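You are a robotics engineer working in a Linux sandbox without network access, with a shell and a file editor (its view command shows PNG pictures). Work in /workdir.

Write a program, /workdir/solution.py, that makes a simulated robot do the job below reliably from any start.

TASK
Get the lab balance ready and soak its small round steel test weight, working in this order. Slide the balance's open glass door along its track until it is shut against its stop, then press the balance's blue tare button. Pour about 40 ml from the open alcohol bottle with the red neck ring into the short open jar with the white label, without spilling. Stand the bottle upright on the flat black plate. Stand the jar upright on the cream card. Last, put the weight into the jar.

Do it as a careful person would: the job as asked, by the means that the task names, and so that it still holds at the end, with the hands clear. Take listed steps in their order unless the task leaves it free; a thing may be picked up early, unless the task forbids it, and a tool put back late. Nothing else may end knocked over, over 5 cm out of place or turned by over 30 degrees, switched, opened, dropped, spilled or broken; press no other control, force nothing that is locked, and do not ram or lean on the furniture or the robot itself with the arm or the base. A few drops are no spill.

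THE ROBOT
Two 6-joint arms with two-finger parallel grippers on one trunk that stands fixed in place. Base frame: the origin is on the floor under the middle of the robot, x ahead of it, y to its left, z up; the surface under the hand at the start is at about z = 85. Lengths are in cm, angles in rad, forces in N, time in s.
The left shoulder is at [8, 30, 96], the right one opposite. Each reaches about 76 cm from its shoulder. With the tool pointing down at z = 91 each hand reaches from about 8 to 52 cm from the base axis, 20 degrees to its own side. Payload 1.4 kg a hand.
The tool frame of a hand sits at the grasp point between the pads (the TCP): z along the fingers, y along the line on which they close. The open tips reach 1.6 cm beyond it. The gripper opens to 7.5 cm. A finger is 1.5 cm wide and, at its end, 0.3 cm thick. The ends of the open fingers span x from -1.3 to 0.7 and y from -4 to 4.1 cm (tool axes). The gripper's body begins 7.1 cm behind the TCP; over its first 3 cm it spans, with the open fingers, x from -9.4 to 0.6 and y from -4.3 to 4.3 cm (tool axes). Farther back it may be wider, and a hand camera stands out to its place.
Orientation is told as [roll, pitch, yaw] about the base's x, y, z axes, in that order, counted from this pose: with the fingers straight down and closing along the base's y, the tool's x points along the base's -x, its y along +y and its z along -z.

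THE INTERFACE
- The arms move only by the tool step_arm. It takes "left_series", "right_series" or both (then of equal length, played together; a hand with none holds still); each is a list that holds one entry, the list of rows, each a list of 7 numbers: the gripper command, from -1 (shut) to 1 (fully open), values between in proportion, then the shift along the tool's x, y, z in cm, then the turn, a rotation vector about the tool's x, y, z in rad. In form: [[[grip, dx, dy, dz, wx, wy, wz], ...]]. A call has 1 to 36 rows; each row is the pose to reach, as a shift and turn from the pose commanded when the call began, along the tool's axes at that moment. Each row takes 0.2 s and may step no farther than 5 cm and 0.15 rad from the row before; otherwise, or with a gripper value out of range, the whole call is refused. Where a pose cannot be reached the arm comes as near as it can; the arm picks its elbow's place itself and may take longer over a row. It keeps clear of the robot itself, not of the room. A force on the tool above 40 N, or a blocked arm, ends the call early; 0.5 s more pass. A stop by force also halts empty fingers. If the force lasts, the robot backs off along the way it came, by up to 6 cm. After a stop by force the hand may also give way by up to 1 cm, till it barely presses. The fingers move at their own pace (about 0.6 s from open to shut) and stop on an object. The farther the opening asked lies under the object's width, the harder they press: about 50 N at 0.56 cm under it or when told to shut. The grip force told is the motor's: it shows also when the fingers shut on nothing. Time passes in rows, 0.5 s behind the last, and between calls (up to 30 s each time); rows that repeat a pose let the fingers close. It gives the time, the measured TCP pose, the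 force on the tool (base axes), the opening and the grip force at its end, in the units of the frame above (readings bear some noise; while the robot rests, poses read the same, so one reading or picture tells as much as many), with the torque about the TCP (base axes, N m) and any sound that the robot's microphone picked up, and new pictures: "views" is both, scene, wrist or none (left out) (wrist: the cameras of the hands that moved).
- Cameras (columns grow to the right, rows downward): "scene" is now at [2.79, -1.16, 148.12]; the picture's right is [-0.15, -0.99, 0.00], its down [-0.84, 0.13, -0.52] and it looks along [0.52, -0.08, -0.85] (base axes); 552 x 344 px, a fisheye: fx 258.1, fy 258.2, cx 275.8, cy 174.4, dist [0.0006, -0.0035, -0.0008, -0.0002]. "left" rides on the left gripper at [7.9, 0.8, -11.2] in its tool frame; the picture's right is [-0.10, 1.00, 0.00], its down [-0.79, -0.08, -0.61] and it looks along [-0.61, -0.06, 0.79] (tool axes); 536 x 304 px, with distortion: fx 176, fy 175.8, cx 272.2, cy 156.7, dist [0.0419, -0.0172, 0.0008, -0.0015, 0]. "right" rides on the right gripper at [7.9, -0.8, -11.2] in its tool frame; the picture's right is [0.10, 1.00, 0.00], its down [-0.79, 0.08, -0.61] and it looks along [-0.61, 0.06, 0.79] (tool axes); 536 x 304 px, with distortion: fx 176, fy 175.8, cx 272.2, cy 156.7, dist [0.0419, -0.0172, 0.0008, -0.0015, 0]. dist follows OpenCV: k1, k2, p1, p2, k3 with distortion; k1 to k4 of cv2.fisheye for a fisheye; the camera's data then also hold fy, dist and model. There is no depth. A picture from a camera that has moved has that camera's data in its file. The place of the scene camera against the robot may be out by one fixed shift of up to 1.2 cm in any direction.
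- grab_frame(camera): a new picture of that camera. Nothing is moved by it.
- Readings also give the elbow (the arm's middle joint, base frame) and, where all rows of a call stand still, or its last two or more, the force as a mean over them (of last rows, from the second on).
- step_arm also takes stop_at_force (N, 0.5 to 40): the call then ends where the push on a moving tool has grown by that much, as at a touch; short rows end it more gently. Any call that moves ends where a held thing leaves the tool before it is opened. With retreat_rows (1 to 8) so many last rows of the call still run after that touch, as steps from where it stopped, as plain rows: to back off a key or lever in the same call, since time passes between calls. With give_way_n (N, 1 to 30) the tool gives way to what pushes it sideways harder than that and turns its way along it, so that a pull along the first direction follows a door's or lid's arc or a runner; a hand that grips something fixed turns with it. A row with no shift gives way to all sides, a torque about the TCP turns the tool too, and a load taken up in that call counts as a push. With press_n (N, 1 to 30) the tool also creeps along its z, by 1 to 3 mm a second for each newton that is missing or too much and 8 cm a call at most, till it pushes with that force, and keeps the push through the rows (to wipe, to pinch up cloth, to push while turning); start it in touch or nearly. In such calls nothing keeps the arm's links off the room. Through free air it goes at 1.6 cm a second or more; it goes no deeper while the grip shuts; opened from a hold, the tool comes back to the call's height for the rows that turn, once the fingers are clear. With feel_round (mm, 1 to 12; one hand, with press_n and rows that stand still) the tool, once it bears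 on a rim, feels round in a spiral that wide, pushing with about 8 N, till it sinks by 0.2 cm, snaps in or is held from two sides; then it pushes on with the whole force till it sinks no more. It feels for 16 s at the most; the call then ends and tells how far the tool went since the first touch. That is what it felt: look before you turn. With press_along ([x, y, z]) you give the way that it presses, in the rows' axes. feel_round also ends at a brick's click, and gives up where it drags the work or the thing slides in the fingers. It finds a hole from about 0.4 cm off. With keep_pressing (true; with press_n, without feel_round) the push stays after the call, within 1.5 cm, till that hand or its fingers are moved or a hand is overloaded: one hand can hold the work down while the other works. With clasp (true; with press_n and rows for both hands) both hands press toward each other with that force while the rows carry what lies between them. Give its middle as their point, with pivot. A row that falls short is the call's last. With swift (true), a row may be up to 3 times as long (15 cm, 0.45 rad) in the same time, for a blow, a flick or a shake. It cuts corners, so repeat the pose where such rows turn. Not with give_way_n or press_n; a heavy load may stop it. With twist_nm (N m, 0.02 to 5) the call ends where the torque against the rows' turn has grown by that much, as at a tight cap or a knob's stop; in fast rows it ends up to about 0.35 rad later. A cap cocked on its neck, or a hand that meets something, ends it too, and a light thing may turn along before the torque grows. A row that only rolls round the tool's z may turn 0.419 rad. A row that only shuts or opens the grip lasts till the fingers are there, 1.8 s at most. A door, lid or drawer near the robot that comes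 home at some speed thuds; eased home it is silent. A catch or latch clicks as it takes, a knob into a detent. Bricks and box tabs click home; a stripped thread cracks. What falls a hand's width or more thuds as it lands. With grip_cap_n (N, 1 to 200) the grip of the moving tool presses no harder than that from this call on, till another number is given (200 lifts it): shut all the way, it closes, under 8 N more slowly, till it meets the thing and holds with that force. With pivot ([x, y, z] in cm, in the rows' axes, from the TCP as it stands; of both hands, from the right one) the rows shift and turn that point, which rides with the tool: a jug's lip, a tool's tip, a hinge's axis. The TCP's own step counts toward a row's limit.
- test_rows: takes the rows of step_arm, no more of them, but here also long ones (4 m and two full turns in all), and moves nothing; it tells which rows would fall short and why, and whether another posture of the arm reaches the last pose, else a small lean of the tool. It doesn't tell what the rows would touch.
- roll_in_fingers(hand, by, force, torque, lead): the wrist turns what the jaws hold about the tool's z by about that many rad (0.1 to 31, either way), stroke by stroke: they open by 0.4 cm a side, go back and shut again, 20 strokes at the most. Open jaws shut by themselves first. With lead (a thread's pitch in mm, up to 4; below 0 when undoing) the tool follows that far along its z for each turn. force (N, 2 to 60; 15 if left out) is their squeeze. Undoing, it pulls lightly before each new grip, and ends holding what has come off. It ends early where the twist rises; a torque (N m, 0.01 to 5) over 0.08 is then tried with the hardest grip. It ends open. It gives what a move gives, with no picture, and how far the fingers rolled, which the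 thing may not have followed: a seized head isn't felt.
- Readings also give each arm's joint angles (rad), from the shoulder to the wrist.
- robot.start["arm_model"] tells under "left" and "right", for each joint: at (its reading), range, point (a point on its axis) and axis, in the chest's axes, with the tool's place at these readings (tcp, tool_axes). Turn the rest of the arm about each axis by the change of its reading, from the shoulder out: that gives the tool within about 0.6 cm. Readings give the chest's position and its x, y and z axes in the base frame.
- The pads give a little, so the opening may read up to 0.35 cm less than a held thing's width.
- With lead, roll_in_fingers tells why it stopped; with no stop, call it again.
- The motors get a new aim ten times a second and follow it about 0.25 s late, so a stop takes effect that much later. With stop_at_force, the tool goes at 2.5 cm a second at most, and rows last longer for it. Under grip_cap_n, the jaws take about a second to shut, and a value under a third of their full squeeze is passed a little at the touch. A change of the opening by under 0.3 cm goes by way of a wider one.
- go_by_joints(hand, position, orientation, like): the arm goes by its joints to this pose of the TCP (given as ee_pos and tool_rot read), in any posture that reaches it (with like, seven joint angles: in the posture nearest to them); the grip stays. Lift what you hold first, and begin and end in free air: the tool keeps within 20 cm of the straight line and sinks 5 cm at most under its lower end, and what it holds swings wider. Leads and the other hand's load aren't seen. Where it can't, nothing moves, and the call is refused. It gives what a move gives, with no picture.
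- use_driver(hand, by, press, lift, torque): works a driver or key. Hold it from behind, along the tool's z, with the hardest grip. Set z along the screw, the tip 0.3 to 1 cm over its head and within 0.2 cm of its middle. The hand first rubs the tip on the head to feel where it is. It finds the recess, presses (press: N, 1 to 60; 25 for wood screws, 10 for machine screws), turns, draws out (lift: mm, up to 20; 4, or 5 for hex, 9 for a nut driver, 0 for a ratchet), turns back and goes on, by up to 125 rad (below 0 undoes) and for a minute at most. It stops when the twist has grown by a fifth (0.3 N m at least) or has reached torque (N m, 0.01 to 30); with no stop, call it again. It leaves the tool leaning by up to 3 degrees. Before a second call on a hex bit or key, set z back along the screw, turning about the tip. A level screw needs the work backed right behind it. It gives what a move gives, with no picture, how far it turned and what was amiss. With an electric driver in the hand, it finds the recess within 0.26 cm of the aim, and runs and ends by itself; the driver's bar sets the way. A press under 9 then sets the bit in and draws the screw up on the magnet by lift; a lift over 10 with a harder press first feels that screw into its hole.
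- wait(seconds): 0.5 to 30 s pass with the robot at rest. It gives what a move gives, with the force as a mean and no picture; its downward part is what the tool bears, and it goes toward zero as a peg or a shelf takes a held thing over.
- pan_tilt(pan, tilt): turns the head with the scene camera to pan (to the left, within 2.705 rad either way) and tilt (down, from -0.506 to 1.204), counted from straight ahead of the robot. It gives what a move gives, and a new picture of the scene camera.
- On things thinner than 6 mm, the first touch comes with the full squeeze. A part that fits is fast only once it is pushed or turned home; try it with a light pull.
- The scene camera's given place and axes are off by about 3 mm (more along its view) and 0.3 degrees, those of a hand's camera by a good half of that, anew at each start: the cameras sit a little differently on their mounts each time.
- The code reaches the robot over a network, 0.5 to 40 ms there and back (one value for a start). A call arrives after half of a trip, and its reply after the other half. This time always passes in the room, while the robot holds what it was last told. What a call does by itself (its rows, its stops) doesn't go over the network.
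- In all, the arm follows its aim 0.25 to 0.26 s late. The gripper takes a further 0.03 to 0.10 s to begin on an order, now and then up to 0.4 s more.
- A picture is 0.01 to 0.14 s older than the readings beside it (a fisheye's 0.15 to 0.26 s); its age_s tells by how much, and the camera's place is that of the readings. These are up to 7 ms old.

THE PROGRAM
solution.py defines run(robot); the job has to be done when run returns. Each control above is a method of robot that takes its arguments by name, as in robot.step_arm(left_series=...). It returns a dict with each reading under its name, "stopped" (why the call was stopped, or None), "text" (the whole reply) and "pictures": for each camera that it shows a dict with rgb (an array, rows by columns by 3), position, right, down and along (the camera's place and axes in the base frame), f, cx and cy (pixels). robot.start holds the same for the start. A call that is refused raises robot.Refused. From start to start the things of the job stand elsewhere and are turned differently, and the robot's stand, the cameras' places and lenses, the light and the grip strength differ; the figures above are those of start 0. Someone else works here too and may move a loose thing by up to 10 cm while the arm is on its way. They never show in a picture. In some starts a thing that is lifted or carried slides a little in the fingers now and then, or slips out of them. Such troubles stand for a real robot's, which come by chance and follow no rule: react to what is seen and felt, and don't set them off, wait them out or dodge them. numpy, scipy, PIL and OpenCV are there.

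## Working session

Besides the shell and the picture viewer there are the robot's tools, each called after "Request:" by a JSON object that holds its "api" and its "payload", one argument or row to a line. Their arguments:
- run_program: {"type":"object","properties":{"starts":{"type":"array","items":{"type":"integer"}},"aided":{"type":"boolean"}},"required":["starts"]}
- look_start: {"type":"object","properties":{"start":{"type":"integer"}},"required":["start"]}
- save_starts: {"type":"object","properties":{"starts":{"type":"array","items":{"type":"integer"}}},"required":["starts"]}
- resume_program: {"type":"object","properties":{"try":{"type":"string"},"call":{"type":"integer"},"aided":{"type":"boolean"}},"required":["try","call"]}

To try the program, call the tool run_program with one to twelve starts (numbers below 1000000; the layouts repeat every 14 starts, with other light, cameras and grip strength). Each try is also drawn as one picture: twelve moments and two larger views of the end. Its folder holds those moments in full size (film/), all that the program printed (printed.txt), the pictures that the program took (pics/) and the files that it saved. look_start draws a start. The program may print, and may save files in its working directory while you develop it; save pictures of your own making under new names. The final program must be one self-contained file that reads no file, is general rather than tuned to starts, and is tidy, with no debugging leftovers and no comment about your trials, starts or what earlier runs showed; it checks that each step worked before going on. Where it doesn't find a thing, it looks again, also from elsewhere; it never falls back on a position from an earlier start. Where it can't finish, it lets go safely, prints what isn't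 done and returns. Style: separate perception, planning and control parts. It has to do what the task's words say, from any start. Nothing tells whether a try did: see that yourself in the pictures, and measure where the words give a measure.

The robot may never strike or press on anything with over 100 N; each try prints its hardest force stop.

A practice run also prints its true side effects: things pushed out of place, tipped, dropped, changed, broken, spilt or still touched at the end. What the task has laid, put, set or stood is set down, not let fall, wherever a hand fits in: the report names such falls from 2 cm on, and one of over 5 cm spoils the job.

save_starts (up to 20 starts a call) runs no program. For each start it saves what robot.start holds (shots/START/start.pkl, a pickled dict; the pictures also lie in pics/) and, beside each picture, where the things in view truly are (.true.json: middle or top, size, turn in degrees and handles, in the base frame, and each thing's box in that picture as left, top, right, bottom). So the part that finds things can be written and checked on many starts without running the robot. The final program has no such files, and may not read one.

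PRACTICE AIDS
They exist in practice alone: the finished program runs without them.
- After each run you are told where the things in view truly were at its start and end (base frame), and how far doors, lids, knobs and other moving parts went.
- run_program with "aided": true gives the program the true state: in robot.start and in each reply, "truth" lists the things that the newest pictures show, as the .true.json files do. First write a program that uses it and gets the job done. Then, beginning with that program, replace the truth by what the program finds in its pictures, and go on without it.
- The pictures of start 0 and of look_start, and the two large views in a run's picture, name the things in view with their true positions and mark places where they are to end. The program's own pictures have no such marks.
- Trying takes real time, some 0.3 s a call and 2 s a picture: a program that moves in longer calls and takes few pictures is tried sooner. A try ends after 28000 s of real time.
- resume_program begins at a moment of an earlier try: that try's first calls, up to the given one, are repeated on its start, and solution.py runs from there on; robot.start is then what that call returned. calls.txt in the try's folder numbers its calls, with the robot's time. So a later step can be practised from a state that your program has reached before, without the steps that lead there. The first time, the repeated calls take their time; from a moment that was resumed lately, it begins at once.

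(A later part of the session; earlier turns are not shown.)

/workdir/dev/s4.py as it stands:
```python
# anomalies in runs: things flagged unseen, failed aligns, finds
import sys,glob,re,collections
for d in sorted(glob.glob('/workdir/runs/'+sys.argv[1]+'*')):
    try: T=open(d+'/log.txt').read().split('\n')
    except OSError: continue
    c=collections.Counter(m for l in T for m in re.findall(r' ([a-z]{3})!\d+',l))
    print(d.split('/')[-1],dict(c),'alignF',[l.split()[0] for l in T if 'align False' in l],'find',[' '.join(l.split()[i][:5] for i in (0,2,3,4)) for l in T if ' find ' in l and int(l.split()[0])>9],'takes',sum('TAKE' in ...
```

Request:
{"api": "run_program", "payload": {
  "starts": [110,112,113,114,115,116,117,118,119,120,121,125]
}}

```text
start 110: the program ran to its end; ended at 472 s after 280 calls; force stops 0; side effects: none; picture: runs/031_start110/film.png
truly, at the start (base frame, cm): lab balance side door middle [80.1, -9.1, 104.2], slid to 10.8 (shut 0.0, open 10.8); lab balance tare button middle [72.4, 12.6, 91.1], slid to -0.0 (shut 0.0, open 0.2); alcohol bottle middle [71.2, -21.9, 91.4], turned 10.0 degrees; nozzle tip jar middle [55.4, 14.3, 89.4], turned -89.0 degrees; black shim plate middle [57.9, -22.6, 85.1], turned 172.0 degrees; lot card middle [58.4, -2.8, 85.0], turned -107.0 degrees; test weight middle [61.5, 26.0, 86.8], turned 177.0 degrees; nozzle tip middle [60.0, -47.0, 86.5], turned -90.0 degrees; lab beaker middle [66.0, -35.0, 89.7], turned -90.0 degrees; nozzle tip middle [60.0, -50.0, 86.5], turned -90.0 degrees; nozzle tip middle [60.0, -53.0, 86.5], turned -90.0 degrees; nozzle tip middle [60.0, -56.0, 86.5], turned -90.0 degrees; pre-inked stamp middle [60.0, 60.0, 88.7], turned -90.0 degrees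; sponge middle [71.0, -51.0, 86.6]; curing box cord middle [80.8, 34.4, 85.8]
truly, at the end (base frame, cm): lab balance side door middle [74.7, 0.2, 104.2], slid to 0.0 (shut 0.0, open 10.8); lab balance tare button middle [72.4, 12.6, 91.1], slid to -0.0 (shut 0.0, open 0.2); alcohol bottle middle [58.4, -22.7, 91.7], turned 11.0 degrees; nozzle tip jar middle [58.1, -3.0, 89.4], turned -99.0 degrees; black shim plate middle [57.9, -22.6, 85.1], turned 172.0 degrees; lot card middle [58.4, -3.0, 85.0], turned -107.0 degrees; test weight middle [58.4, -3.0, 87.2], turned 149.0 degrees; pre-inked stamp middle [60.0, 60.0, 88.7], turned -90.0 degrees
truly, parts that move: lab balance side door slides from 0 (shut) to 108 (open) mm: 108 at the start, -0 to 108 on the way, 0 at the end; lab balance tare button slides from 0 (shut) to 2 (open) mm: -0 at the start, -0 to 2 on the way, -0 at the end; printer power switch turns from 0 (shut) to 90 (open) degrees: 90 at the start, 90 to 90 on the way, 90 at the end; white print button slides from 0 (shut) to 4 (open) mm: -0 at the start, -0 to -0 on the way, -0 at the end; purple start button slides from 0 (shut) to 4 (open) mm: -0 at the start, -0 to -0 on the way, -0 at the end; curing box drawer slides from 0 (shut) to 160 (open) mm: 0 at the start, 0 to 0 on the way, 0 at the end; curing time dial turns from 0 (shut) to 180 (open) degrees: 0 at the start, 0 to 0 on the way, 0 at the end
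131   POUR (True, array([55.41, 14.3 , 85.  ])) 1.05 26.78 -38.22 3.3 tilt 81.95
recovered
calls 280 pics 112 cpu 118

start 112: the program ran to its end; ended at 388 s after 238 calls; force stops 0; side effects: none; picture: runs/031_start112/film.png
truly, at the start (base frame, cm): lab balance side door middle [70.1, 0.9, 104.2], slid to 10.8 (shut 0.0, open 10.8); alcohol bottle middle [55.9, -15.9, 91.4], turned 14.0 degrees; nozzle tip jar middle [49.6, 17.3, 89.4], turned -38.0 degrees; black shim plate middle [48.3, -8.5, 85.1], turned -114.0 degrees; lot card middle [45.3, 6.9, 85.0], turned -70.0 degrees; test weight middle [43.1, 34.9, 86.8], turned 108.0 degrees; lab beaker middle [56.0, -25.0, 89.7], turned -90.0 degrees; nozzle tip middle [50.0, -46.0, 86.5], turned -90.0 degrees; sponge middle [61.0, -41.0, 86.6]; curing box cord middle [70.8, 44.4, 85.8]; lid middle [75.0, -25.0, 85.8], turned -90.0 degrees; curing box plug middle [75.8, 40.0, 90.2], turned -90.0 degrees; balance pan middle [73.6, 15.2, 94.3], turned -150.0 degrees; lab balance middle [72.3, 17.5, 100.5], turned -150.0 degrees; degreaser spray bottle middle [77.0, -47.0, 96.2], turned 110.0 degrees; pre-inked stamp middle [50.0, 70.0, 88.7], turned -90.0 degrees
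truly, at the end (base frame, cm): lab balance side door middle [64.7, 10.2, 104.2], slid to 0.0 (shut 0.0, open 10.8); lab balance tare button middle [62.4, 22.6, 91.1], slid to -0.0 (shut 0.0, open 0.2); alcohol bottle middle [48.7, -8.7, 91.7], turned 30.0 degrees; nozzle tip jar middle [45.3, 6.8, 89.4], turned -52.0 degrees; black shim plate middle [48.3, -8.5, 85.1], turned -114.0 degrees; lot card middle [45.3, 7.0, 85.0], turned -70.0 degrees; test weight middle [45.4, 6.6, 87.2], turned 70.0 degrees; nozzle tip middle [50.0, -46.0, 86.5], turned -90.0 degrees; nozzle tip middle [50.0, -43.0, 86.5], turned -90.0 degrees; nozzle tip middle [50.0, -40.0, 86.5], turned -90.0 degrees; nozzle tip middle [50.0, -37.0, 86.5], turned -90.0 degrees; pre-inked stamp middle [50.0, 70.0, 88.7], turned -90.0 degrees
truly, parts that move: lab balance side door slides from 0 (shut) to 108 (open) mm: 108 at the start, -0 to 108 on the way, 0 at the end; white print button slides from 0 (shut) to 4 (open) mm: -0 at the start, -0 to -0 on the way, -0 at the end; printer power switch turns from 0 (shut) to 90 (open) degrees: 90 at the start, 90 to 90 on the way, 90 at the end; lab balance tare button slides from 0 (shut) to 2 (open) mm: -0 at the start, -0 to 2 on the way, -0 at the end; purple start button slides from 0 (shut) to 4 (open) mm: -0 at the start, -0 to -0 on the way, -0 at the end; curing box drawer slides from 0 (shut) to 160 (open) mm: 0 at the start, 0 to 0 on the way, 0 at the end
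 23 !! shut_door/_push_door:2185 None ['heard: thud']
121   POUR (True, array([49.77, 17.18, 85.  ])) 2.25 -16.25 -61.25 2.3 tilt 81.48
calls 238 pics 99 cpu 106

start 113: the program ran to its end; ended at 449 s after 262 calls; force stops 0; side effects: none; picture: runs/031_start113/film.png
truly, at the start (base frame, cm): lab balance side door middle [75.1, -4.1, 104.2], slid to 10.8 (shut 0.0, open 10.8); alcohol bottle middle [66.4, -15.8, 91.4], turned 99.0 degrees; nozzle tip jar middle [58.0, 14.0, 89.4], turned -90.0 degrees; black shim plate middle [51.9, -16.8, 85.1], turned -112.0 degrees; lot card middle [48.7, 9.3, 85.0], turned -80.0 degrees; test weight middle [50.7, 29.8, 86.8], turned -45.0 degrees; lab beaker middle [61.0, -30.0, 89.7], turned -90.0 degrees; nozzle tip middle [55.0, -48.0, 86.5], turned -90.0 degrees; nozzle tip middle [55.0, -51.0, 86.5], turned -90.0 degrees; sponge middle [66.0, -46.0, 86.6]; curing box cord middle [75.8, 39.4, 85.8]; pre-inked stamp middle [55.0, 65.0, 88.7], turned -90.0 degrees; curing box plug middle [80.8, 35.0, 90.2], turned -90.0 degrees; lid middle [80.0, -30.0, 85.8], turned -90.0 degrees; balance pan middle [78.6, 10.2, 94.3], turned -150.0 degrees
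truly, at the end (base frame, cm): lab balance side door middle [69.7, 5.2, 104.2], slid to 0.0 (shut 0.0, open 10.8); lab balance tare button middle [67.4, 17.6, 91.1], slid to -0.0 (shut 0.0, open 0.2); alcohol bottle middle [52.1, -16.8, 91.7], turned 100.0 degrees; nozzle tip jar middle [48.3, 9.7, 89.4], turned -98.0 degrees; black shim plate middle [51.9, -16.8, 85.1], turned -112.0 degrees; lot card middle [48.5, 9.7, 85.0], turned -82.0 degrees; test weight middle [47.9, 9.5, 87.2], turned -71.0 degrees; nozzle tip middle [55.0, -51.0, 86.5], turned -90.0 degrees; nozzle tip middle [55.0, -48.0, 86.5], turned -90.0 degrees; nozzle tip middle [55.0, -45.0, 86.5], turned -90.0 degrees; nozzle tip middle [55.0, -42.0, 86.5], turned -90.0 degrees; pre-inked stamp middle [55.0, 65.0, 88.7], turned -90.0 degrees
truly, parts that move: lab balance side door slides from 0 (shut) to 108 (open) mm: 108 at the start, -0 to 108 on the way, 0 at the end; white print button slides from 0 (shut) to 4 (open) mm: -0 at the start, -0 to -0 on the way, -0 at the end; printer power switch turns from 0 (shut) to 90 (open) degrees: 90 at the start, 90 to 90 on the way, 90 at the end; lab balance tare button slides from 0 (shut) to 2 (open) mm: -0 at the start, -0 to 2 on the way, -0 at the end; purple start button slides from 0 (shut) to 4 (open) mm: -0 at the start, -0 to -0 on the way, -0 at the end; curing box drawer slides from 0 (shut) to 160 (open) mm: 0 at the start, 0 to 0 on the way, 0 at the end
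115   POUR (True, array([57.92, 13.95, 85.  ])) 1.05 25.33 -39.67 3.3 tilt 82.1
recovered
calls 262 pics 102 cpu 119

start 114: the program ran to its end; ended at 455 s after 279 calls; force stops 0; side effects: none; picture: runs/031_start114/film.png
truly, at the start (base frame, cm): lab balance side door middle [75.1, -9.1, 104.2], slid to 10.8 (shut 0.0, open 10.8); lab balance tare button middle [67.4, 12.6, 91.1], slid to -0.0 (shut 0.0, open 0.2); alcohol bottle middle [66.1, -24.0, 91.4], turned -95.0 degrees; nozzle tip jar middle [51.5, 14.0, 89.4], turned -101.0 degrees; black shim plate middle [56.1, -25.7, 85.1], turned -171.0 degrees; lot card middle [50.4, -4.1, 85.0], turned 5.0 degrees; test weight middle [53.5, 26.1, 86.8], turned -176.0 degrees; lab beaker middle [61.0, -35.0, 89.7], turned -90.0 degrees; nozzle tip middle [55.0, -47.0, 86.5], turned -90.0 degrees; nozzle tip middle [55.0, -50.0, 86.5], turned -90.0 degrees; nozzle tip middle [55.0, -53.0, 86.5], turned -90.0 degrees; nozzle tip middle [55.0, -56.0, 86.5], turned -90.0 degrees; pre-inked stamp middle [55.0, 60.0, 88.7], turned -90.0 degrees; sponge middle [66.0, -51.0, 86.6]; curing box cord middle [75.8, 34.4, 85.8]; curing box plug middle [80.8, 30.0, 90.2], turned -90.0 degrees
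truly, at the end (base frame, cm): lab balance side door middle [69.7, 0.2, 104.2], slid to 0.0 (shut 0.0, open 10.8); lab balance tare button middle [67.4, 12.6, 91.1], slid to -0.0 (shut 0.0, open 0.2); alcohol bottle middle [56.4, -25.7, 91.7], turned -72.0 degrees; nozzle tip jar middle [50.3, -3.9, 89.4], turned -118.0 degrees; black shim plate middle [56.1, -25.7, 85.1], turned -171.0 degrees; lot card middle [50.4, -4.1, 85.0], turned 5.0 degrees; test weight middle [50.0, -3.7, 87.2], turned 152.0 degrees; nozzle tip middle [55.0, -50.0, 86.5], turned -90.0 degrees; nozzle tip middle [55.0, -53.0, 86.5], turned -90.0 degrees; nozzle tip middle [55.0, -47.0, 86.5], turned -90.0 degrees; pre-inked stamp middle [55.0, 60.0, 88.7], turned -90.0 degrees
truly, parts that move: lab balance side door slides from 0 (shut) to 108 (open) mm: 108 at the start, -0 to 108 on the way, 0 at the end; lab balance tare button slides from 0 (shut) to 2 (open) mm: -0 at the start, -0 to 2 on the way, -0 at the end; white print button slides from 0 (shut) to 4 (open) mm: -0 at the start, -0 to -0 on the way, -0 at the end; printer power switch turns from 0 (shut) to 90 (open) degrees: 90 at the start, 90 to 90 on the way, 90 at the end; purple start button slides from 0 (shut) to 4 (open) mm: -0 at the start, -0 to -0 on the way, -0 at the end; curing box drawer slides from 0 (shut) to 160 (open) mm: 0 at the start, 0 to 0 on the way, 0 at the end; curing time dial turns from 0 (shut) to 180 (open) degrees: 0 at the start, 0 to 0 on the way, 0 at the end
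 24 !! shut_door/_push_door:2185 None ['heard: thud']
135   POUR (True, array([51.82, 13.99, 85.  ])) 1.64 28.81 -26.19 2.8 tilt 81.72
calls 279 pics 109 cpu 120

start 115: the program ran to its end; ended at 432 s after 258 calls; force stops 0; side effects: none; picture: runs/031_start115/film.png
truly, at the start (base frame, cm): lab balance side door middle [70.1, 0.9, 104.2], slid to 10.8 (shut 0.0, open 10.8); alcohol bottle middle [48.9, -6.6, 91.4], turned 63.0 degrees; nozzle tip jar middle [45.5, 17.4, 89.4], turned -99.0 degrees; black shim plate middle [45.4, -20.8, 85.1], turned -138.0 degrees; lot card middle [45.1, 5.7, 85.0], turned 50.0 degrees; test weight middle [43.7, 37.2, 86.8], turned -104.0 degrees; lab beaker middle [56.0, -25.0, 89.7], turned -90.0 degrees; nozzle tip middle [50.0, -46.0, 86.5], turned -90.0 degrees; sponge middle [61.0, -41.0, 86.6]; curing box cord middle [70.8, 44.4, 85.8]; lid middle [75.0, -25.0, 85.8], turned -90.0 degrees; curing box plug middle [75.8, 40.0, 90.2], turned -90.0 degrees; balance pan middle [73.6, 15.2, 94.3], turned -150.0 degrees; lab balance middle [72.3, 17.5, 100.5], turned -150.0 degrees; degreaser spray bottle middle [77.0, -47.0, 96.2], turned 110.0 degrees; pre-inked stamp middle [50.0, 70.0, 88.7], turned -90.0 degrees
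truly, at the end (base frame, cm): lab balance side door middle [64.7, 10.2, 104.2], slid to 0.0 (shut 0.0, open 10.8); lab balance tare button middle [62.4, 22.6, 91.1], slid to -0.0 (shut 0.0, open 0.2); alcohol bottle middle [45.6, -21.1, 91.7], turned 52.0 degrees; nozzle tip jar middle [45.3, 5.8, 89.4], turned -106.0 degrees; black shim plate middle [45.4, -20.8, 85.1], turned -138.0 degrees; lot card middle [45.1, 5.7, 85.0], turned 50.0 degrees; test weight middle [45.4, 5.9, 87.2], turned -140.0 degrees; nozzle tip middle [50.0, -46.0, 86.5], turned -90.0 degrees; nozzle tip middle [50.0, -43.0, 86.5], turned -90.0 degrees; nozzle tip middle [50.0, -40.0, 86.5], turned -90.0 degrees; nozzle tip middle [50.0, -37.0, 86.5], turned -90.0 degrees; pre-inked stamp middle [50.0, 70.0, 88.7], turned -90.0 degrees
truly, parts that move: lab balance side door slides from 0 (shut) to 108 (open) mm: 108 at the start, -0 to 108 on the way, 0 at the end; white print button slides from 0 (shut) to 4 (open) mm: -0 at the start, -0 to -0 on the way, -0 at the end; printer power switch turns from 0 (shut) to 90 (open) degrees: 90 at the start, 90 to 90 on the way, 90 at the end; lab balance tare button slides from 0 (shut) to 2 (open) mm: -0 at the start, -0 to 2 on the way, -0 at the end; purple start button slides from 0 (shut) to 4 (open) mm: -0 at the start, -0 to -0 on the way, -0 at the end; curing box drawer slides from 0 (shut) to 160 (open) mm: 0 at the start, 0 to 0 on the way, 0 at the end; degreaser spray bottle trigger turns from 0 (shut) to 20 (open) degrees: -0 at the start, -0 to -0 on the way, -0 at the end
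 28 !! shut_door/_push_door:2185 None ['heard: thud']
 53   find jar scene True [45.59 17.23 85.  ] [53.31 19.21 85.  ] 0.0 [0.57 1.  ]
116   POUR (True, array([52.9 , 19.19, 85.  ])) 2.25 -12.96 -57.96 2.3 tilt 81.49
calls 258 pics 106 cpu 117

start 116: the program ran to its end; ended at 400 s after 238 calls; force stops 0; side effects: none; picture: runs/031_start116/film.png
truly, at the start (base frame, cm): lab balance side door middle [75.1, 5.9, 104.2], slid to 10.8 (shut 0.0, open 10.8); alcohol bottle middle [63.8, -10.8, 91.4], turned -30.0 degrees; nozzle tip jar middle [50.5, 32.3, 89.4], turned -52.0 degrees; black shim plate middle [56.5, -4.2, 85.1], turned -155.0 degrees; lot card middle [50.4, 7.2, 85.0], turned 175.0 degrees; nozzle tip middle [55.0, -32.0, 86.5], turned -90.0 degrees; nozzle tip middle [55.0, -35.0, 86.5], turned -90.0 degrees; nozzle tip middle [55.0, -38.0, 86.5], turned -90.0 degrees; lab beaker middle [61.0, -20.0, 89.7], turned -90.0 degrees; sponge middle [66.0, -36.0, 86.6]; lid middle [80.0, -20.0, 85.8], turned -90.0 degrees; degreaser spray bottle middle [82.0, -42.0, 96.2], turned 110.0 degrees
truly, at the end (base frame, cm): lab balance side door middle [69.7, 15.2, 104.2], slid to 0.0 (shut 0.0, open 10.8); lab balance tare button middle [67.4, 27.6, 91.1], slid to -0.0 (shut 0.0, open 0.2); alcohol bottle middle [56.7, -4.5, 91.7], turned -29.0 degrees; nozzle tip jar middle [50.5, 6.8, 89.4], turned -91.0 degrees; black shim plate middle [56.5, -4.2, 85.1], turned -155.0 degrees; lot card middle [49.8, 6.5, 85.0], turned 171.0 degrees; test weight middle [49.2, 6.8, 87.2], turned -124.0 degrees; nozzle tip middle [55.0, -41.0, 86.5], turned -90.0 degrees; nozzle tip middle [55.0, -38.0, 86.5], turned -90.0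 degrees; nozzle tip middle [55.0, -35.0, 86.5], turned -90.0 degrees
truly, parts that move: lab balance side door slides from 0 (shut) to 108 (open) mm: 108 at the start, -0 to 108 on the way, 0 at the end; lab balance tare button slides from 0 (shut) to 2 (open) mm: -0 at the start, -0 to 2 on the way, -0 at the end; white print button slides from 0 (shut) to 4 (open) mm: -0 at the start, -0 to -0 on the way, -0 at the end; printer power switch turns from 0 (shut) to 90 (open) degrees: 90 at the start, 90 to 90 on the way, 90 at the end; curing box drawer slides from 0 (shut) to 160 (open) mm: 0 at the start, 0 to 0 on the way, 0 at the end
115   POUR (True, array([50.65, 32.75, 85.  ])) 2.25 3.56 48.56 2.3 tilt 82.0
calls 238 pics 96 cpu 107

start 117: the program ran to its end; ended at 431 s after 260 calls; force stops 0; side effects: none; picture: runs/031_start117/film.png
truly, at the start (base frame, cm): lab balance side door middle [75.1, -4.1, 104.2], slid to 10.8 (shut 0.0, open 10.8); lab balance tare button middle [67.4, 17.6, 91.1], slid to -0.0 (shut 0.0, open 0.2); alcohol bottle middle [66.3, -16.6, 91.4], turned 157.0 degrees; nozzle tip jar middle [53.7, 11.8, 89.4], turned 158.0 degrees; black shim plate middle [56.2, -20.2, 85.1], turned 154.0 degrees; lot card middle [55.0, 2.0, 85.0], turned -90.0 degrees; test weight middle [49.4, 26.0, 86.8], turned 64.0 degrees; lab beaker middle [61.0, -30.0, 89.7], turned -90.0 degrees; nozzle tip middle [55.0, -48.0, 86.5], turned -90.0 degrees; nozzle tip middle [55.0, -51.0, 86.5], turned -90.0 degrees; sponge middle [66.0, -46.0, 86.6]; curing box cord middle [75.8, 39.4, 85.8]; pre-inked stamp middle [55.0, 65.0, 88.7], turned -90.0 degrees; lid middle [80.0, -30.0, 85.8], turned -90.0 degrees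; curing box plug middle [80.8, 35.0, 90.2], turned -90.0 degrees; balance pan middle [78.6, 10.2, 94.3], turned -150.0 degrees
truly, at the end (base frame, cm): lab balance side door middle [69.7, 5.2, 104.2], slid to 0.0 (shut 0.0, open 10.8); lab balance tare button middle [67.4, 17.6, 91.1], slid to -0.0 (shut 0.0, open 0.2); alcohol bottle middle [56.6, -20.2, 91.7], turned 164.0 degrees; nozzle tip jar middle [55.4, 2.4, 89.4], turned 146.0 degrees; black shim plate middle [56.2, -20.2, 85.1], turned 154.0 degrees; lot card middle [55.2, 2.1, 85.0], turned -90.0 degrees; test weight middle [54.3, 1.9, 87.2], turned 26.0 degrees; nozzle tip middle [55.0, -51.0, 86.5], turned -90.0 degrees; nozzle tip middle [55.0, -48.0, 86.5], turned -90.0 degrees; nozzle tip middle [55.0, -45.0, 86.5], turned -90.0 degrees; nozzle tip middle [55.0, -42.0, 86.5], turned -90.0 degrees; pre-inked stamp middle [55.0, 65.0, 88.7], turned -90.0 degrees
truly, parts that move: lab balance side door slides from 0 (shut) to 108 (open) mm: 108 at the start, -0 to 108 on the way, 0 at the end; lab balance tare button slides from 0 (shut) to 2 (open) mm: -0 at the start, -0 to 2 on the way, -0 at the end; printer power switch turns from 0 (shut) to 90 (open) degrees: 90 at the start, 90 to 90 on the way, 90 at the end; white print button slides from 0 (shut) to 4 (open) mm: -0 at the start, -0 to -0 on the way, -0 at the end; purple start button slides from 0 (shut) to 4 (open) mm: -0 at the start, -0 to -0 on the way, -0 at the end; curing box drawer slides from 0 (shut) to 160 (open) mm: 0 at the start, 0 to 0 on the way, 0 at the end
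 27 !! shut_door/_push_door:2185 None ['heard: thud']
128   POUR (True, array([54.02, 11.74, 85.  ])) 1.6 11.02 -43.98 2.8 tilt 81.8
220   INSPECT False [48.54 26.03 -1.62] []
calls 260 pics 106 cpu 115

start 118: the program ran to its end; ended at 412 s after 250 calls; force stops 0; side effects: none; picture: runs/031_start118/film.png
truly, at the start (base frame, cm): lab balance side door middle [75.1, -4.1, 104.2], slid to 10.8 (shut 0.0, open 10.8); lab balance tare button middle [67.4, 17.6, 91.1], slid to -0.0 (shut 0.0, open 0.2); alcohol bottle middle [60.1, -12.3, 91.4], turned -18.0 degrees; nozzle tip jar middle [53.1, 12.0, 89.4], turned 67.0 degrees; black shim plate middle [56.8, -17.3, 85.1], turned 157.0 degrees; lot card middle [49.4, 1.6, 85.0], turned 78.0 degrees; test weight middle [55.4, 29.5, 86.8], turned -42.0 degrees; lab beaker middle [61.0, -30.0, 89.7], turned -90.0 degrees; nozzle tip middle [55.0, -48.0, 86.5], turned -90.0 degrees; nozzle tip middle [55.0, -51.0, 86.5], turned -90.0 degrees; sponge middle [66.0, -46.0, 86.6]; curing box cord middle [75.8, 39.4, 85.8]; pre-inked stamp middle [55.0, 65.0, 88.7], turned -90.0 degrees; lid middle [80.0, -30.0, 85.8], turned -90.0 degrees; curing box plug middle [80.8, 35.0, 90.2], turned -90.0 degrees; balance pan middle [78.6, 10.2, 94.3], turned -150.0 degrees
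truly, at the end (base frame, cm): lab balance side door middle [69.7, 5.2, 104.2], slid to 0.0 (shut 0.0, open 10.8); lab balance tare button middle [67.4, 17.6, 91.1], slid to -0.0 (shut 0.0, open 0.2); alcohol bottle middle [57.3, -17.7, 91.7], turned -28.0 degrees; nozzle tip jar middle [49.0, 1.7, 89.4], turned 50.0 degrees; black shim plate middle [56.8, -17.3, 85.1], turned 157.0 degrees; lot card middle [49.4, 1.6, 85.0], turned 78.0 degrees; test weight middle [48.9, 1.9, 87.2], turned -75.0 degrees; nozzle tip middle [55.0, -51.0, 86.5], turned -90.0 degrees; nozzle tip middle [55.0, -48.0, 86.5], turned -90.0 degrees; nozzle tip middle [55.0, -45.0, 86.5], turned -90.0 degrees; nozzle tip middle [55.0, -42.0, 86.5], turned -90.0 degrees; pre-inked stamp middle [55.0, 65.0, 88.7], turned -90.0 degrees
truly, parts that move: lab balance side door slides from 0 (shut) to 108 (open) mm: 108 at the start, -0 to 108 on the way, 0 at the end; lab balance tare button slides from 0 (shut) to 2 (open) mm: -0 at the start, -0 to 2 on the way, -0 at the end; printer power switch turns from 0 (shut) to 90 (open) degrees: 90 at the start, 90 to 90 on the way, 90 at the end; white print button slides from 0 (shut) to 4 (open) mm: -0 at the start, -0 to -0 on the way, -0 at the end; purple start button slides from 0 (shut) to 4 (open) mm: -0 at the start, -0 to -0 on the way, -0 at the end; curing box drawer slides from 0 (shut) to 160 (open) mm: 0 at the start, 0 to 0 on the way, 0 at the end; curing time dial turns from 0 (shut) to 180 (open) degrees: 0 at the start, 0 to 0 on the way, 0 at the end
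124   POUR (True, array([53.19, 11.97, 85.  ])) 2.25 -20.75 -65.75 2.3 tilt 81.94
calls 250 pics 102 cpu 114

start 119: the program ran to its end; ended at 592 s after 357 calls; force stops 0; side effects: none; picture: runs/031_start119/film.png
truly, at the start (base frame, cm): lab balance side door middle [75.1, -14.1, 104.2], slid to 10.8 (shut 0.0, open 10.8); lab balance tare button middle [67.4, 7.6, 91.1], slid to -0.0 (shut 0.0, open 0.2); alcohol bottle middle [59.5, -27.9, 91.4], turned 87.0 degrees; nozzle tip jar middle [48.1, 3.0, 89.4], turned -170.0 degrees; black shim plate middle [50.1, -29.6, 85.1], turned 47.0 degrees; lot card middle [51.3, -14.5, 85.0], turned -106.0 degrees; test weight middle [51.2, 16.9, 86.8], turned 105.0 degrees; lab beaker middle [61.0, -40.0, 89.7], turned -90.0 degrees; nozzle tip middle [55.0, -52.0, 86.5], turned -90.0 degrees; nozzle tip middle [55.0, -55.0, 86.5], turned -90.0 degrees; pre-inked stamp middle [55.0, 55.0, 88.7], turned -90.0 degrees; nozzle tip middle [55.0, -58.0, 86.5], turned -90.0 degrees; nozzle tip middle [55.0, -61.0, 86.5], turned -90.0 degrees; curing box cord middle [75.8, 29.4, 85.8]; sponge middle [66.0, -56.0, 86.6]; curing box plug middle [80.8, 25.0, 90.2], turned -90.0 degrees
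truly, at the end (base frame, cm): lab balance side door middle [69.7, -4.8, 104.2], slid to 0.0 (shut 0.0, open 10.8); lab balance tare button middle [67.4, 7.6, 91.1], slid to -0.0 (shut 0.0, open 0.2); alcohol bottle middle [50.5, -29.7, 91.7], turned 80.0 degrees; nozzle tip jar middle [52.0, -14.5, 89.4], turned 177.0 degrees; black shim plate middle [50.1, -29.6, 85.1], turned 47.0 degrees; lot card middle [52.1, -14.5, 85.0], turned -104.0 degrees; pre-inked stamp middle [55.0, 55.0, 88.7], turned -90.0 degrees; nozzle tip middle [55.0, -52.0, 86.5], turned -90.0 degrees; nozzle tip middle [55.0, -55.0, 86.5], turned -90.0 degrees
truly, parts that move: lab balance side door slides from 0 (shut) to 108 (open) mm: 108 at the start, -0 to 108 on the way, 0 at the end; lab balance tare button slides from 0 (shut) to 2 (open) mm: -0 at the start, -0 to 2 on the way, -0 at the end; white print button slides from 0 (shut) to 4 (open) mm: -0 at the start, -0 to -0 on the way, -0 at the end; printer power switch turns from 0 (shut) to 90 (open) degrees: 90 at the start, 90 to 90 on the way, 90 at the end; purple start button slides from 0 (shut) to 4 (open) mm: -0 at the start, -0 to -0 on the way, -0 at the end; curing box drawer slides from 0 (shut) to 160 (open) mm: 0 at the start, 0 to 0 on the way, 0 at the end
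 56   press False
142   POUR (True, array([48.13,  3.17, 85.  ])) 2.15 23.13 -21.87 2.3 tilt 81.87
321   find jar scene True [ 51.12 -14.37  85.03] [ 53.44 -14.07  85.  ] 0.0 [0.65 1.  ]
calls 357 pics 132 cpu 150

start 120: the program ran to its end; ended at 489 s after 289 calls; force stops 0; side effects: none; picture: runs/031_start120/film.png
truly, at the start (base frame, cm): lab balance side door middle [75.1, 0.9, 104.2], slid to 10.8 (shut 0.0, open 10.8); alcohol bottle middle [65.8, -11.1, 91.4], turned -122.0 degrees; nozzle tip jar middle [53.9, 18.6, 89.4], turned -47.0 degrees; black shim plate middle [50.7, -13.8, 85.1], turned -32.0 degrees; lot card middle [50.1, 7.3, 85.0], turned -157.0 degrees; nozzle tip middle [55.0, -37.0, 86.5], turned -90.0 degrees; lab beaker middle [61.0, -25.0, 89.7], turned -90.0 degrees; nozzle tip middle [55.0, -46.0, 86.5], turned -90.0 degrees; sponge middle [66.0, -41.0, 86.6]; curing box cord middle [75.8, 44.4, 85.8]; lid middle [80.0, -25.0, 85.8], turned -90.0 degrees; curing box plug middle [80.8, 40.0, 90.2], turned -90.0 degrees; balance pan middle [78.6, 15.2, 94.3], turned -150.0 degrees; pre-inked stamp middle [55.0, 70.0, 88.7], turned -90.0 degrees; lab balance middle [77.3, 17.5, 100.5], turned -150.0 degrees
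truly, at the end (base frame, cm): lab balance side door middle [69.7, 10.2, 104.2], slid to 0.0 (shut 0.0, open 10.8); lab balance tare button middle [67.4, 22.6, 91.1], slid to -0.0 (shut 0.0, open 0.2); alcohol bottle middle [50.7, -14.1, 91.7], turned -123.0 degrees; nozzle tip jar middle [49.4, 7.2, 89.4], turned -64.0 degrees; black shim plate middle [50.7, -13.8, 85.1], turned -32.0 degrees; lot card middle [49.8, 6.9, 85.0], turned -158.0 degrees; test weight middle [48.8, 7.1, 86.6], turned -116.0 degrees; nozzle tip middle [55.0, -46.0, 86.5], turned -90.0 degrees; nozzle tip middle [55.0, -43.0, 86.5], turned -90.0 degrees; nozzle tip middle [55.0, -40.0, 86.5], turned -90.0 degrees; nozzle tip middle [55.0, -37.0, 86.5], turned -90.0 degrees; pre-inked stamp middle [55.0, 70.0, 88.7], turned -90.0 degrees
truly, parts that move: lab balance side door slides from 0 (shut) to 108 (open) mm: 108 at the start, 0 to 108 on the way, 0 at the end; white print button slides from 0 (shut) to 4 (open) mm: -0 at the start, -0 to -0 on the way, -0 at the end; printer power switch turns from 0 (shut) to 90 (open) degrees: 90 at the start, 90 to 90 on the way, 90 at the end; lab balance tare button slides from 0 (shut) to 2 (open) mm: -0 at the start, -0 to 2 on the way, -0 at the end; purple start button slides from 0 (shut) to 4 (open) mm: -0 at the start, -0 to -0 on the way, -0 at the end; curing box drawer slides from 0 (shut) to 160 (open) mm: 0 at the start, 0 to 0 on the way, 0 at the end
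 31 !! shut_door/_push_door:2185 None ['heard: thud']
129   POUR (True, array([54.31, 18.57, 85.  ])) 2.0 -13.28 -58.28 2.8 tilt 81.57
recovered
calls 289 pics 120 cpu 134

start 121: the program ran to its end; ended at 457 s after 280 calls; force stops 0; side effects: none; picture: runs/031_start121/film.png
truly, at the start (base frame, cm): lab balance side door middle [70.1, 0.9, 104.2], slid to 10.8 (shut 0.0, open 10.8); alcohol bottle middle [60.2, -9.1, 91.4], turned -13.0 degrees; nozzle tip jar middle [50.3, 20.7, 89.4], turned 7.0 degrees; black shim plate middle [58.7, -3.0, 85.1], turned -155.0 degrees; lot card middle [45.7, 9.3, 85.0], turned -4.0 degrees; test weight middle [50.8, 32.0, 86.8], turned -88.0 degrees; nozzle tip middle [50.0, -43.0, 86.5], turned -90.0 degrees; lab beaker middle [56.0, -25.0, 89.7], turned -90.0 degrees; nozzle tip middle [50.0, -46.0, 86.5], turned -90.0 degrees; sponge middle [61.0, -41.0, 86.6]; curing box cord middle [70.8, 44.4, 85.8]; lid middle [75.0, -25.0, 85.8], turned -90.0 degrees; curing box plug middle [75.8, 40.0, 90.2], turned -90.0 degrees; balance pan middle [73.6, 15.2, 94.3], turned -150.0 degrees; lab balance middle [72.3, 17.5, 100.5], turned -150.0 degrees; degreaser spray bottle middle [77.0, -47.0, 96.2], turned 110.0 degrees
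truly, at the end (base frame, cm): lab balance side door middle [64.7, 10.2, 104.2], slid to 0.0 (shut 0.0, open 10.8); lab balance tare button middle [62.4, 22.6, 91.1], slid to -0.0 (shut 0.0, open 0.2); alcohol bottle middle [59.1, -3.2, 91.7], turned -10.0 degrees; nozzle tip jar middle [45.1, 9.6, 89.4], turned -12.0 degrees; black shim plate middle [58.7, -3.0, 85.1], turned -155.0 degrees; lot card middle [45.2, 9.4, 85.0], turned -7.0 degrees; test weight middle [45.1, 10.2, 87.2], turned -119.0 degrees; nozzle tip middle [50.0, -46.0, 86.5], turned -90.0 degrees; nozzle tip middle [50.0, -43.0, 86.5], turned -90.0 degrees; nozzle tip middle [50.0, -40.0, 86.5], turned -90.0 degrees; nozzle tip middle [50.0, -37.0, 86.5], turned -90.0 degrees; pre-inked stamp middle [50.0, 70.0, 88.7], turned -90.0 degrees
truly, parts that move: lab balance side door slides from 0 (shut) to 108 (open) mm: 108 at the start, -0 to 108 on the way, 0 at the end; white print button slides from 0 (shut) to 4 (open) mm: -0 at the start, -0 to -0 on the way, -0 at the end; printer power switch turns from 0 (shut) to 90 (open) degrees: 90 at the start, 90 to 90 on the way, 90 at the end; lab balance tare button slides from 0 (shut) to 2 (open) mm: -0 at the start, -0 to 2 on the way, -0 at the end; purple start button slides from 0 (shut) to 4 (open) mm: -0 at the start, -0 to -0 on the way, -0 at the end; curing box drawer slides from 0 (shut) to 160 (open) mm: 0 at the start, 0 to 0 on the way, 0 at the end
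126   POUR (True, array([50.53, 20.84, 85.  ])) 2.25 -11.54 -56.54 2.3 tilt 81.53
recovered
calls 280 pics 115 cpu 128

start 125: the program ran to its end; ended at 343 s after 203 calls; force stops 0; side effects: none; picture: runs/031_start125/film.png
truly, at the start (base frame, cm): lab balance side door middle [57.3, -56.0, 104.2], slid to 10.8 (shut 0.0, open 10.8); alcohol bottle middle [43.6, -53.7, 91.4], turned -134.0 degrees; nozzle tip jar middle [53.8, -30.8, 89.4], turned 108.0 degrees; black shim plate middle [32.3, -49.3, 85.1], turned 0.0 degrees; lot card middle [40.2, -39.8, 85.0], turned 173.0 degrees; test weight middle [63.4, -10.3, 86.8], turned -179.0 degrees; balance pan middle [69.8, -48.3, 94.3], turned 165.0 degrees; lab beaker middle [29.0, -64.3, 89.7], turned -135.0 degrees; lab balance middle [70.5, -45.8, 100.5], turned 165.0 degrees
truly, at the end (base frame, cm): lab balance side door middle [60.1, -45.6, 104.2], slid to 0.0 (shut 0.0, open 10.8); lab balance tare button middle [67.2, -35.2, 91.1], slid to -0.0 (shut 0.0, open 0.2); alcohol bottle middle [32.5, -49.7, 91.7], turned -155.0 degrees; nozzle tip jar middle [40.3, -39.7, 89.4], turned 85.0 degrees; black shim plate middle [32.3, -49.3, 85.1], turned 0.0 degrees; lot card middle [40.2, -39.8, 85.0], turned 173.0 degrees; test weight middle [40.5, -39.6, 87.2], turned 146.0 degrees; lab beaker middle [29.0, -64.3, 89.7], turned -135.0 degrees; nozzle tip middle [16.3, -68.6, 86.5], turned -135.0 degrees; nozzle tip middle [14.1, -70.7, 86.5], turned -135.0 degrees; nozzle tip middle [12.0, -72.8, 86.5], turned -135.0 degrees; nozzle tip middle [9.9, -75.0, 86.5], turned -135.0 degrees; sponge middle [21.2, -79.2, 86.6]; lid middle [42.4, -77.8, 85.8], turned -135.0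 degrees
truly, parts that move: lab balance side door slides from 0 (shut) to 108 (open) mm: 108 at the start, -0 to 108 on the way, 0 at the end; printer power switch turns from 0 (shut) to 90 (open) degrees: 90 at the start, 90 to 90 on the way, 90 at the end; white print button slides from 0 (shut) to 4 (open) mm: -0 at the start, -0 to -0 on the way, -0 at the end; lab balance tare button slides from 0 (shut) to 2 (open) mm: -0 at the start, -0 to 2 on the way, -0 at the end; curing box drawer slides from 0 (shut) to 160 (open) mm: 0 at the start, 0 to 0 on the way, 0 at the end
 97   POUR (True, array([ 54.03, -30.65,  85.  ])) 2.25 -0.81 44.19 2.3 tilt 82.03
calls 203 pics 82 cpu 92
```

```bash
cd /workdir; ls; ls runs | tail -20; cat build.sh; wc -l src/*.py
```

```text
build.sh
dev
pics
runs
shots
solution.py
src
start0
tab.py
028_start99
029_start2
029_start5
029_start8
030_start2
030_start3
030_start5
030_start8
031_start110
031_start112
031_start113
031_start114
031_start115
031_start116
031_start117
031_start118
031_start119
031_start120
031_start121
031_start125
#!/bin/bash
# build.sh [dev [extra.py]] : concatenates src into solution.py
cd /workdir; cat $(ls src/*.py | sort) > solution.py
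if [ "$1" = dev ]; then [ -n "$2" ] && cat "$2" >> solution.py; cat dev/logwrap.py >> solution.py; fi
python3 -c "import solution" && wc -l solution.py; rm -rf __pycache__
   202 src/0_base.py
    43 src/1a_camera.py
   124 src/1b_bodies.py
   168 src/1c_edges.py
    75 src/1d_belief.py
   175 src/1e_colours.py
   346 src/1f_scene.py
   186 src/2a_model.py
   351 src/2b_plan.py
   141 src/3_control.py
   568 src/4_job.py
  2379 total
```

```bash
cd /workdir/dev; export MALLOC_TRIM_THRESHOLD_=1000000000 MALLOC_MMAP_THRESHOLD_=1000000000; python3 s4.py 031 2>&1 | head -80
```

```text
031_start110 {'jar': 1, 'kno': 1, 'bea': 1, 'wei': 1} alignF [] find ['150 plate scene False', '157 plate scene False', '200 jar scene True', '230 weigh scene False'] takes 4 []
031_start112 {'kno': 1} alignF [] find ['113 jar scene False', '162 card scene False', '193 weigh scene False', '197 weigh scene False'] takes 3 []
031_start113 {'bea': 1} alignF [] find ['87 jar scene False', '130 plate scene False', '137 plate scene False', '183 jar scene True', '216 weigh scene False'] takes 4 []
031_start114 {'bal': 1, 'bea': 4, 'wei': 1} alignF [] find ['158 plate scene False', '165 plate scene False', '220 weigh scene False'] takes 3 []
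031_start115 {'bal': 2, 'jar': 1, 'wei': 3} alignF [] find ['53 jar scene True', '53 weigh scene False', '152 weigh scene False', '167 weigh scene False', '167 card scene False'] takes 3 []
031_start116 {'bea': 2, 'kno': 1, 'wei': 1, 'jar': 1} alignF [] find ['86 jar scene False', '107 weigh scene False', '107 jar scene False', '146 jar scene False', '146 card scene False', '148 jar scene True', '190 weigh scene False'] takes 3 []
031_start117 {'bea': 5, 'wei': 2} alignF [] find ['103 weigh scene False', '201 weigh scene False', '205 weigh scene False', '220 weigh left True'] takes 4 []
031_start118 {'bea': 2, 'wei': 2} alignF [] find ['114 jar scene False', '152 weigh scene False', '173 weigh scene False', '173 card scene False'] takes 3 []
031_start119 {'bea': 5, 'wei': 4, 'jar': 1} alignF ['55', '283'] find ['134 jar scene False', '167 plate scene False', '229 weigh scene False', '233 weigh scene False', '321 jar scene True'] takes 4 []
031_start120 {'but': 9, 'bea': 14, 'jar': 6, 'wei': 3} alignF [] find ['95 jar left False', '101 jar left False', '143 jar left False', '145 jar left False', '163 weigh scene False', '169 weigh scene False', '179 weigh scene False', '179 card scene False', '183 jar left False', '184 jar left False', '186 jar scene True', '207 jar scene True', '241 weigh scene False', '277 jar left True'] takes 5 []
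031_start121 {'bea': 2, 'bal': 1, 'kno': 1, 'car': 1} alignF [] find ['118 jar scene False', '172 jar scene False', '172 jar scene False', '199 jar scene True', '200 card scene True', '236 weigh scene False'] takes 4 []
031_start125 {'jar': 1, 'bal': 2, 'bea': 4} alignF [] find ['49 beake scene True', '99 plate scene False', '108 plate scene False', '113 plate scene False'] takes 3 []
```

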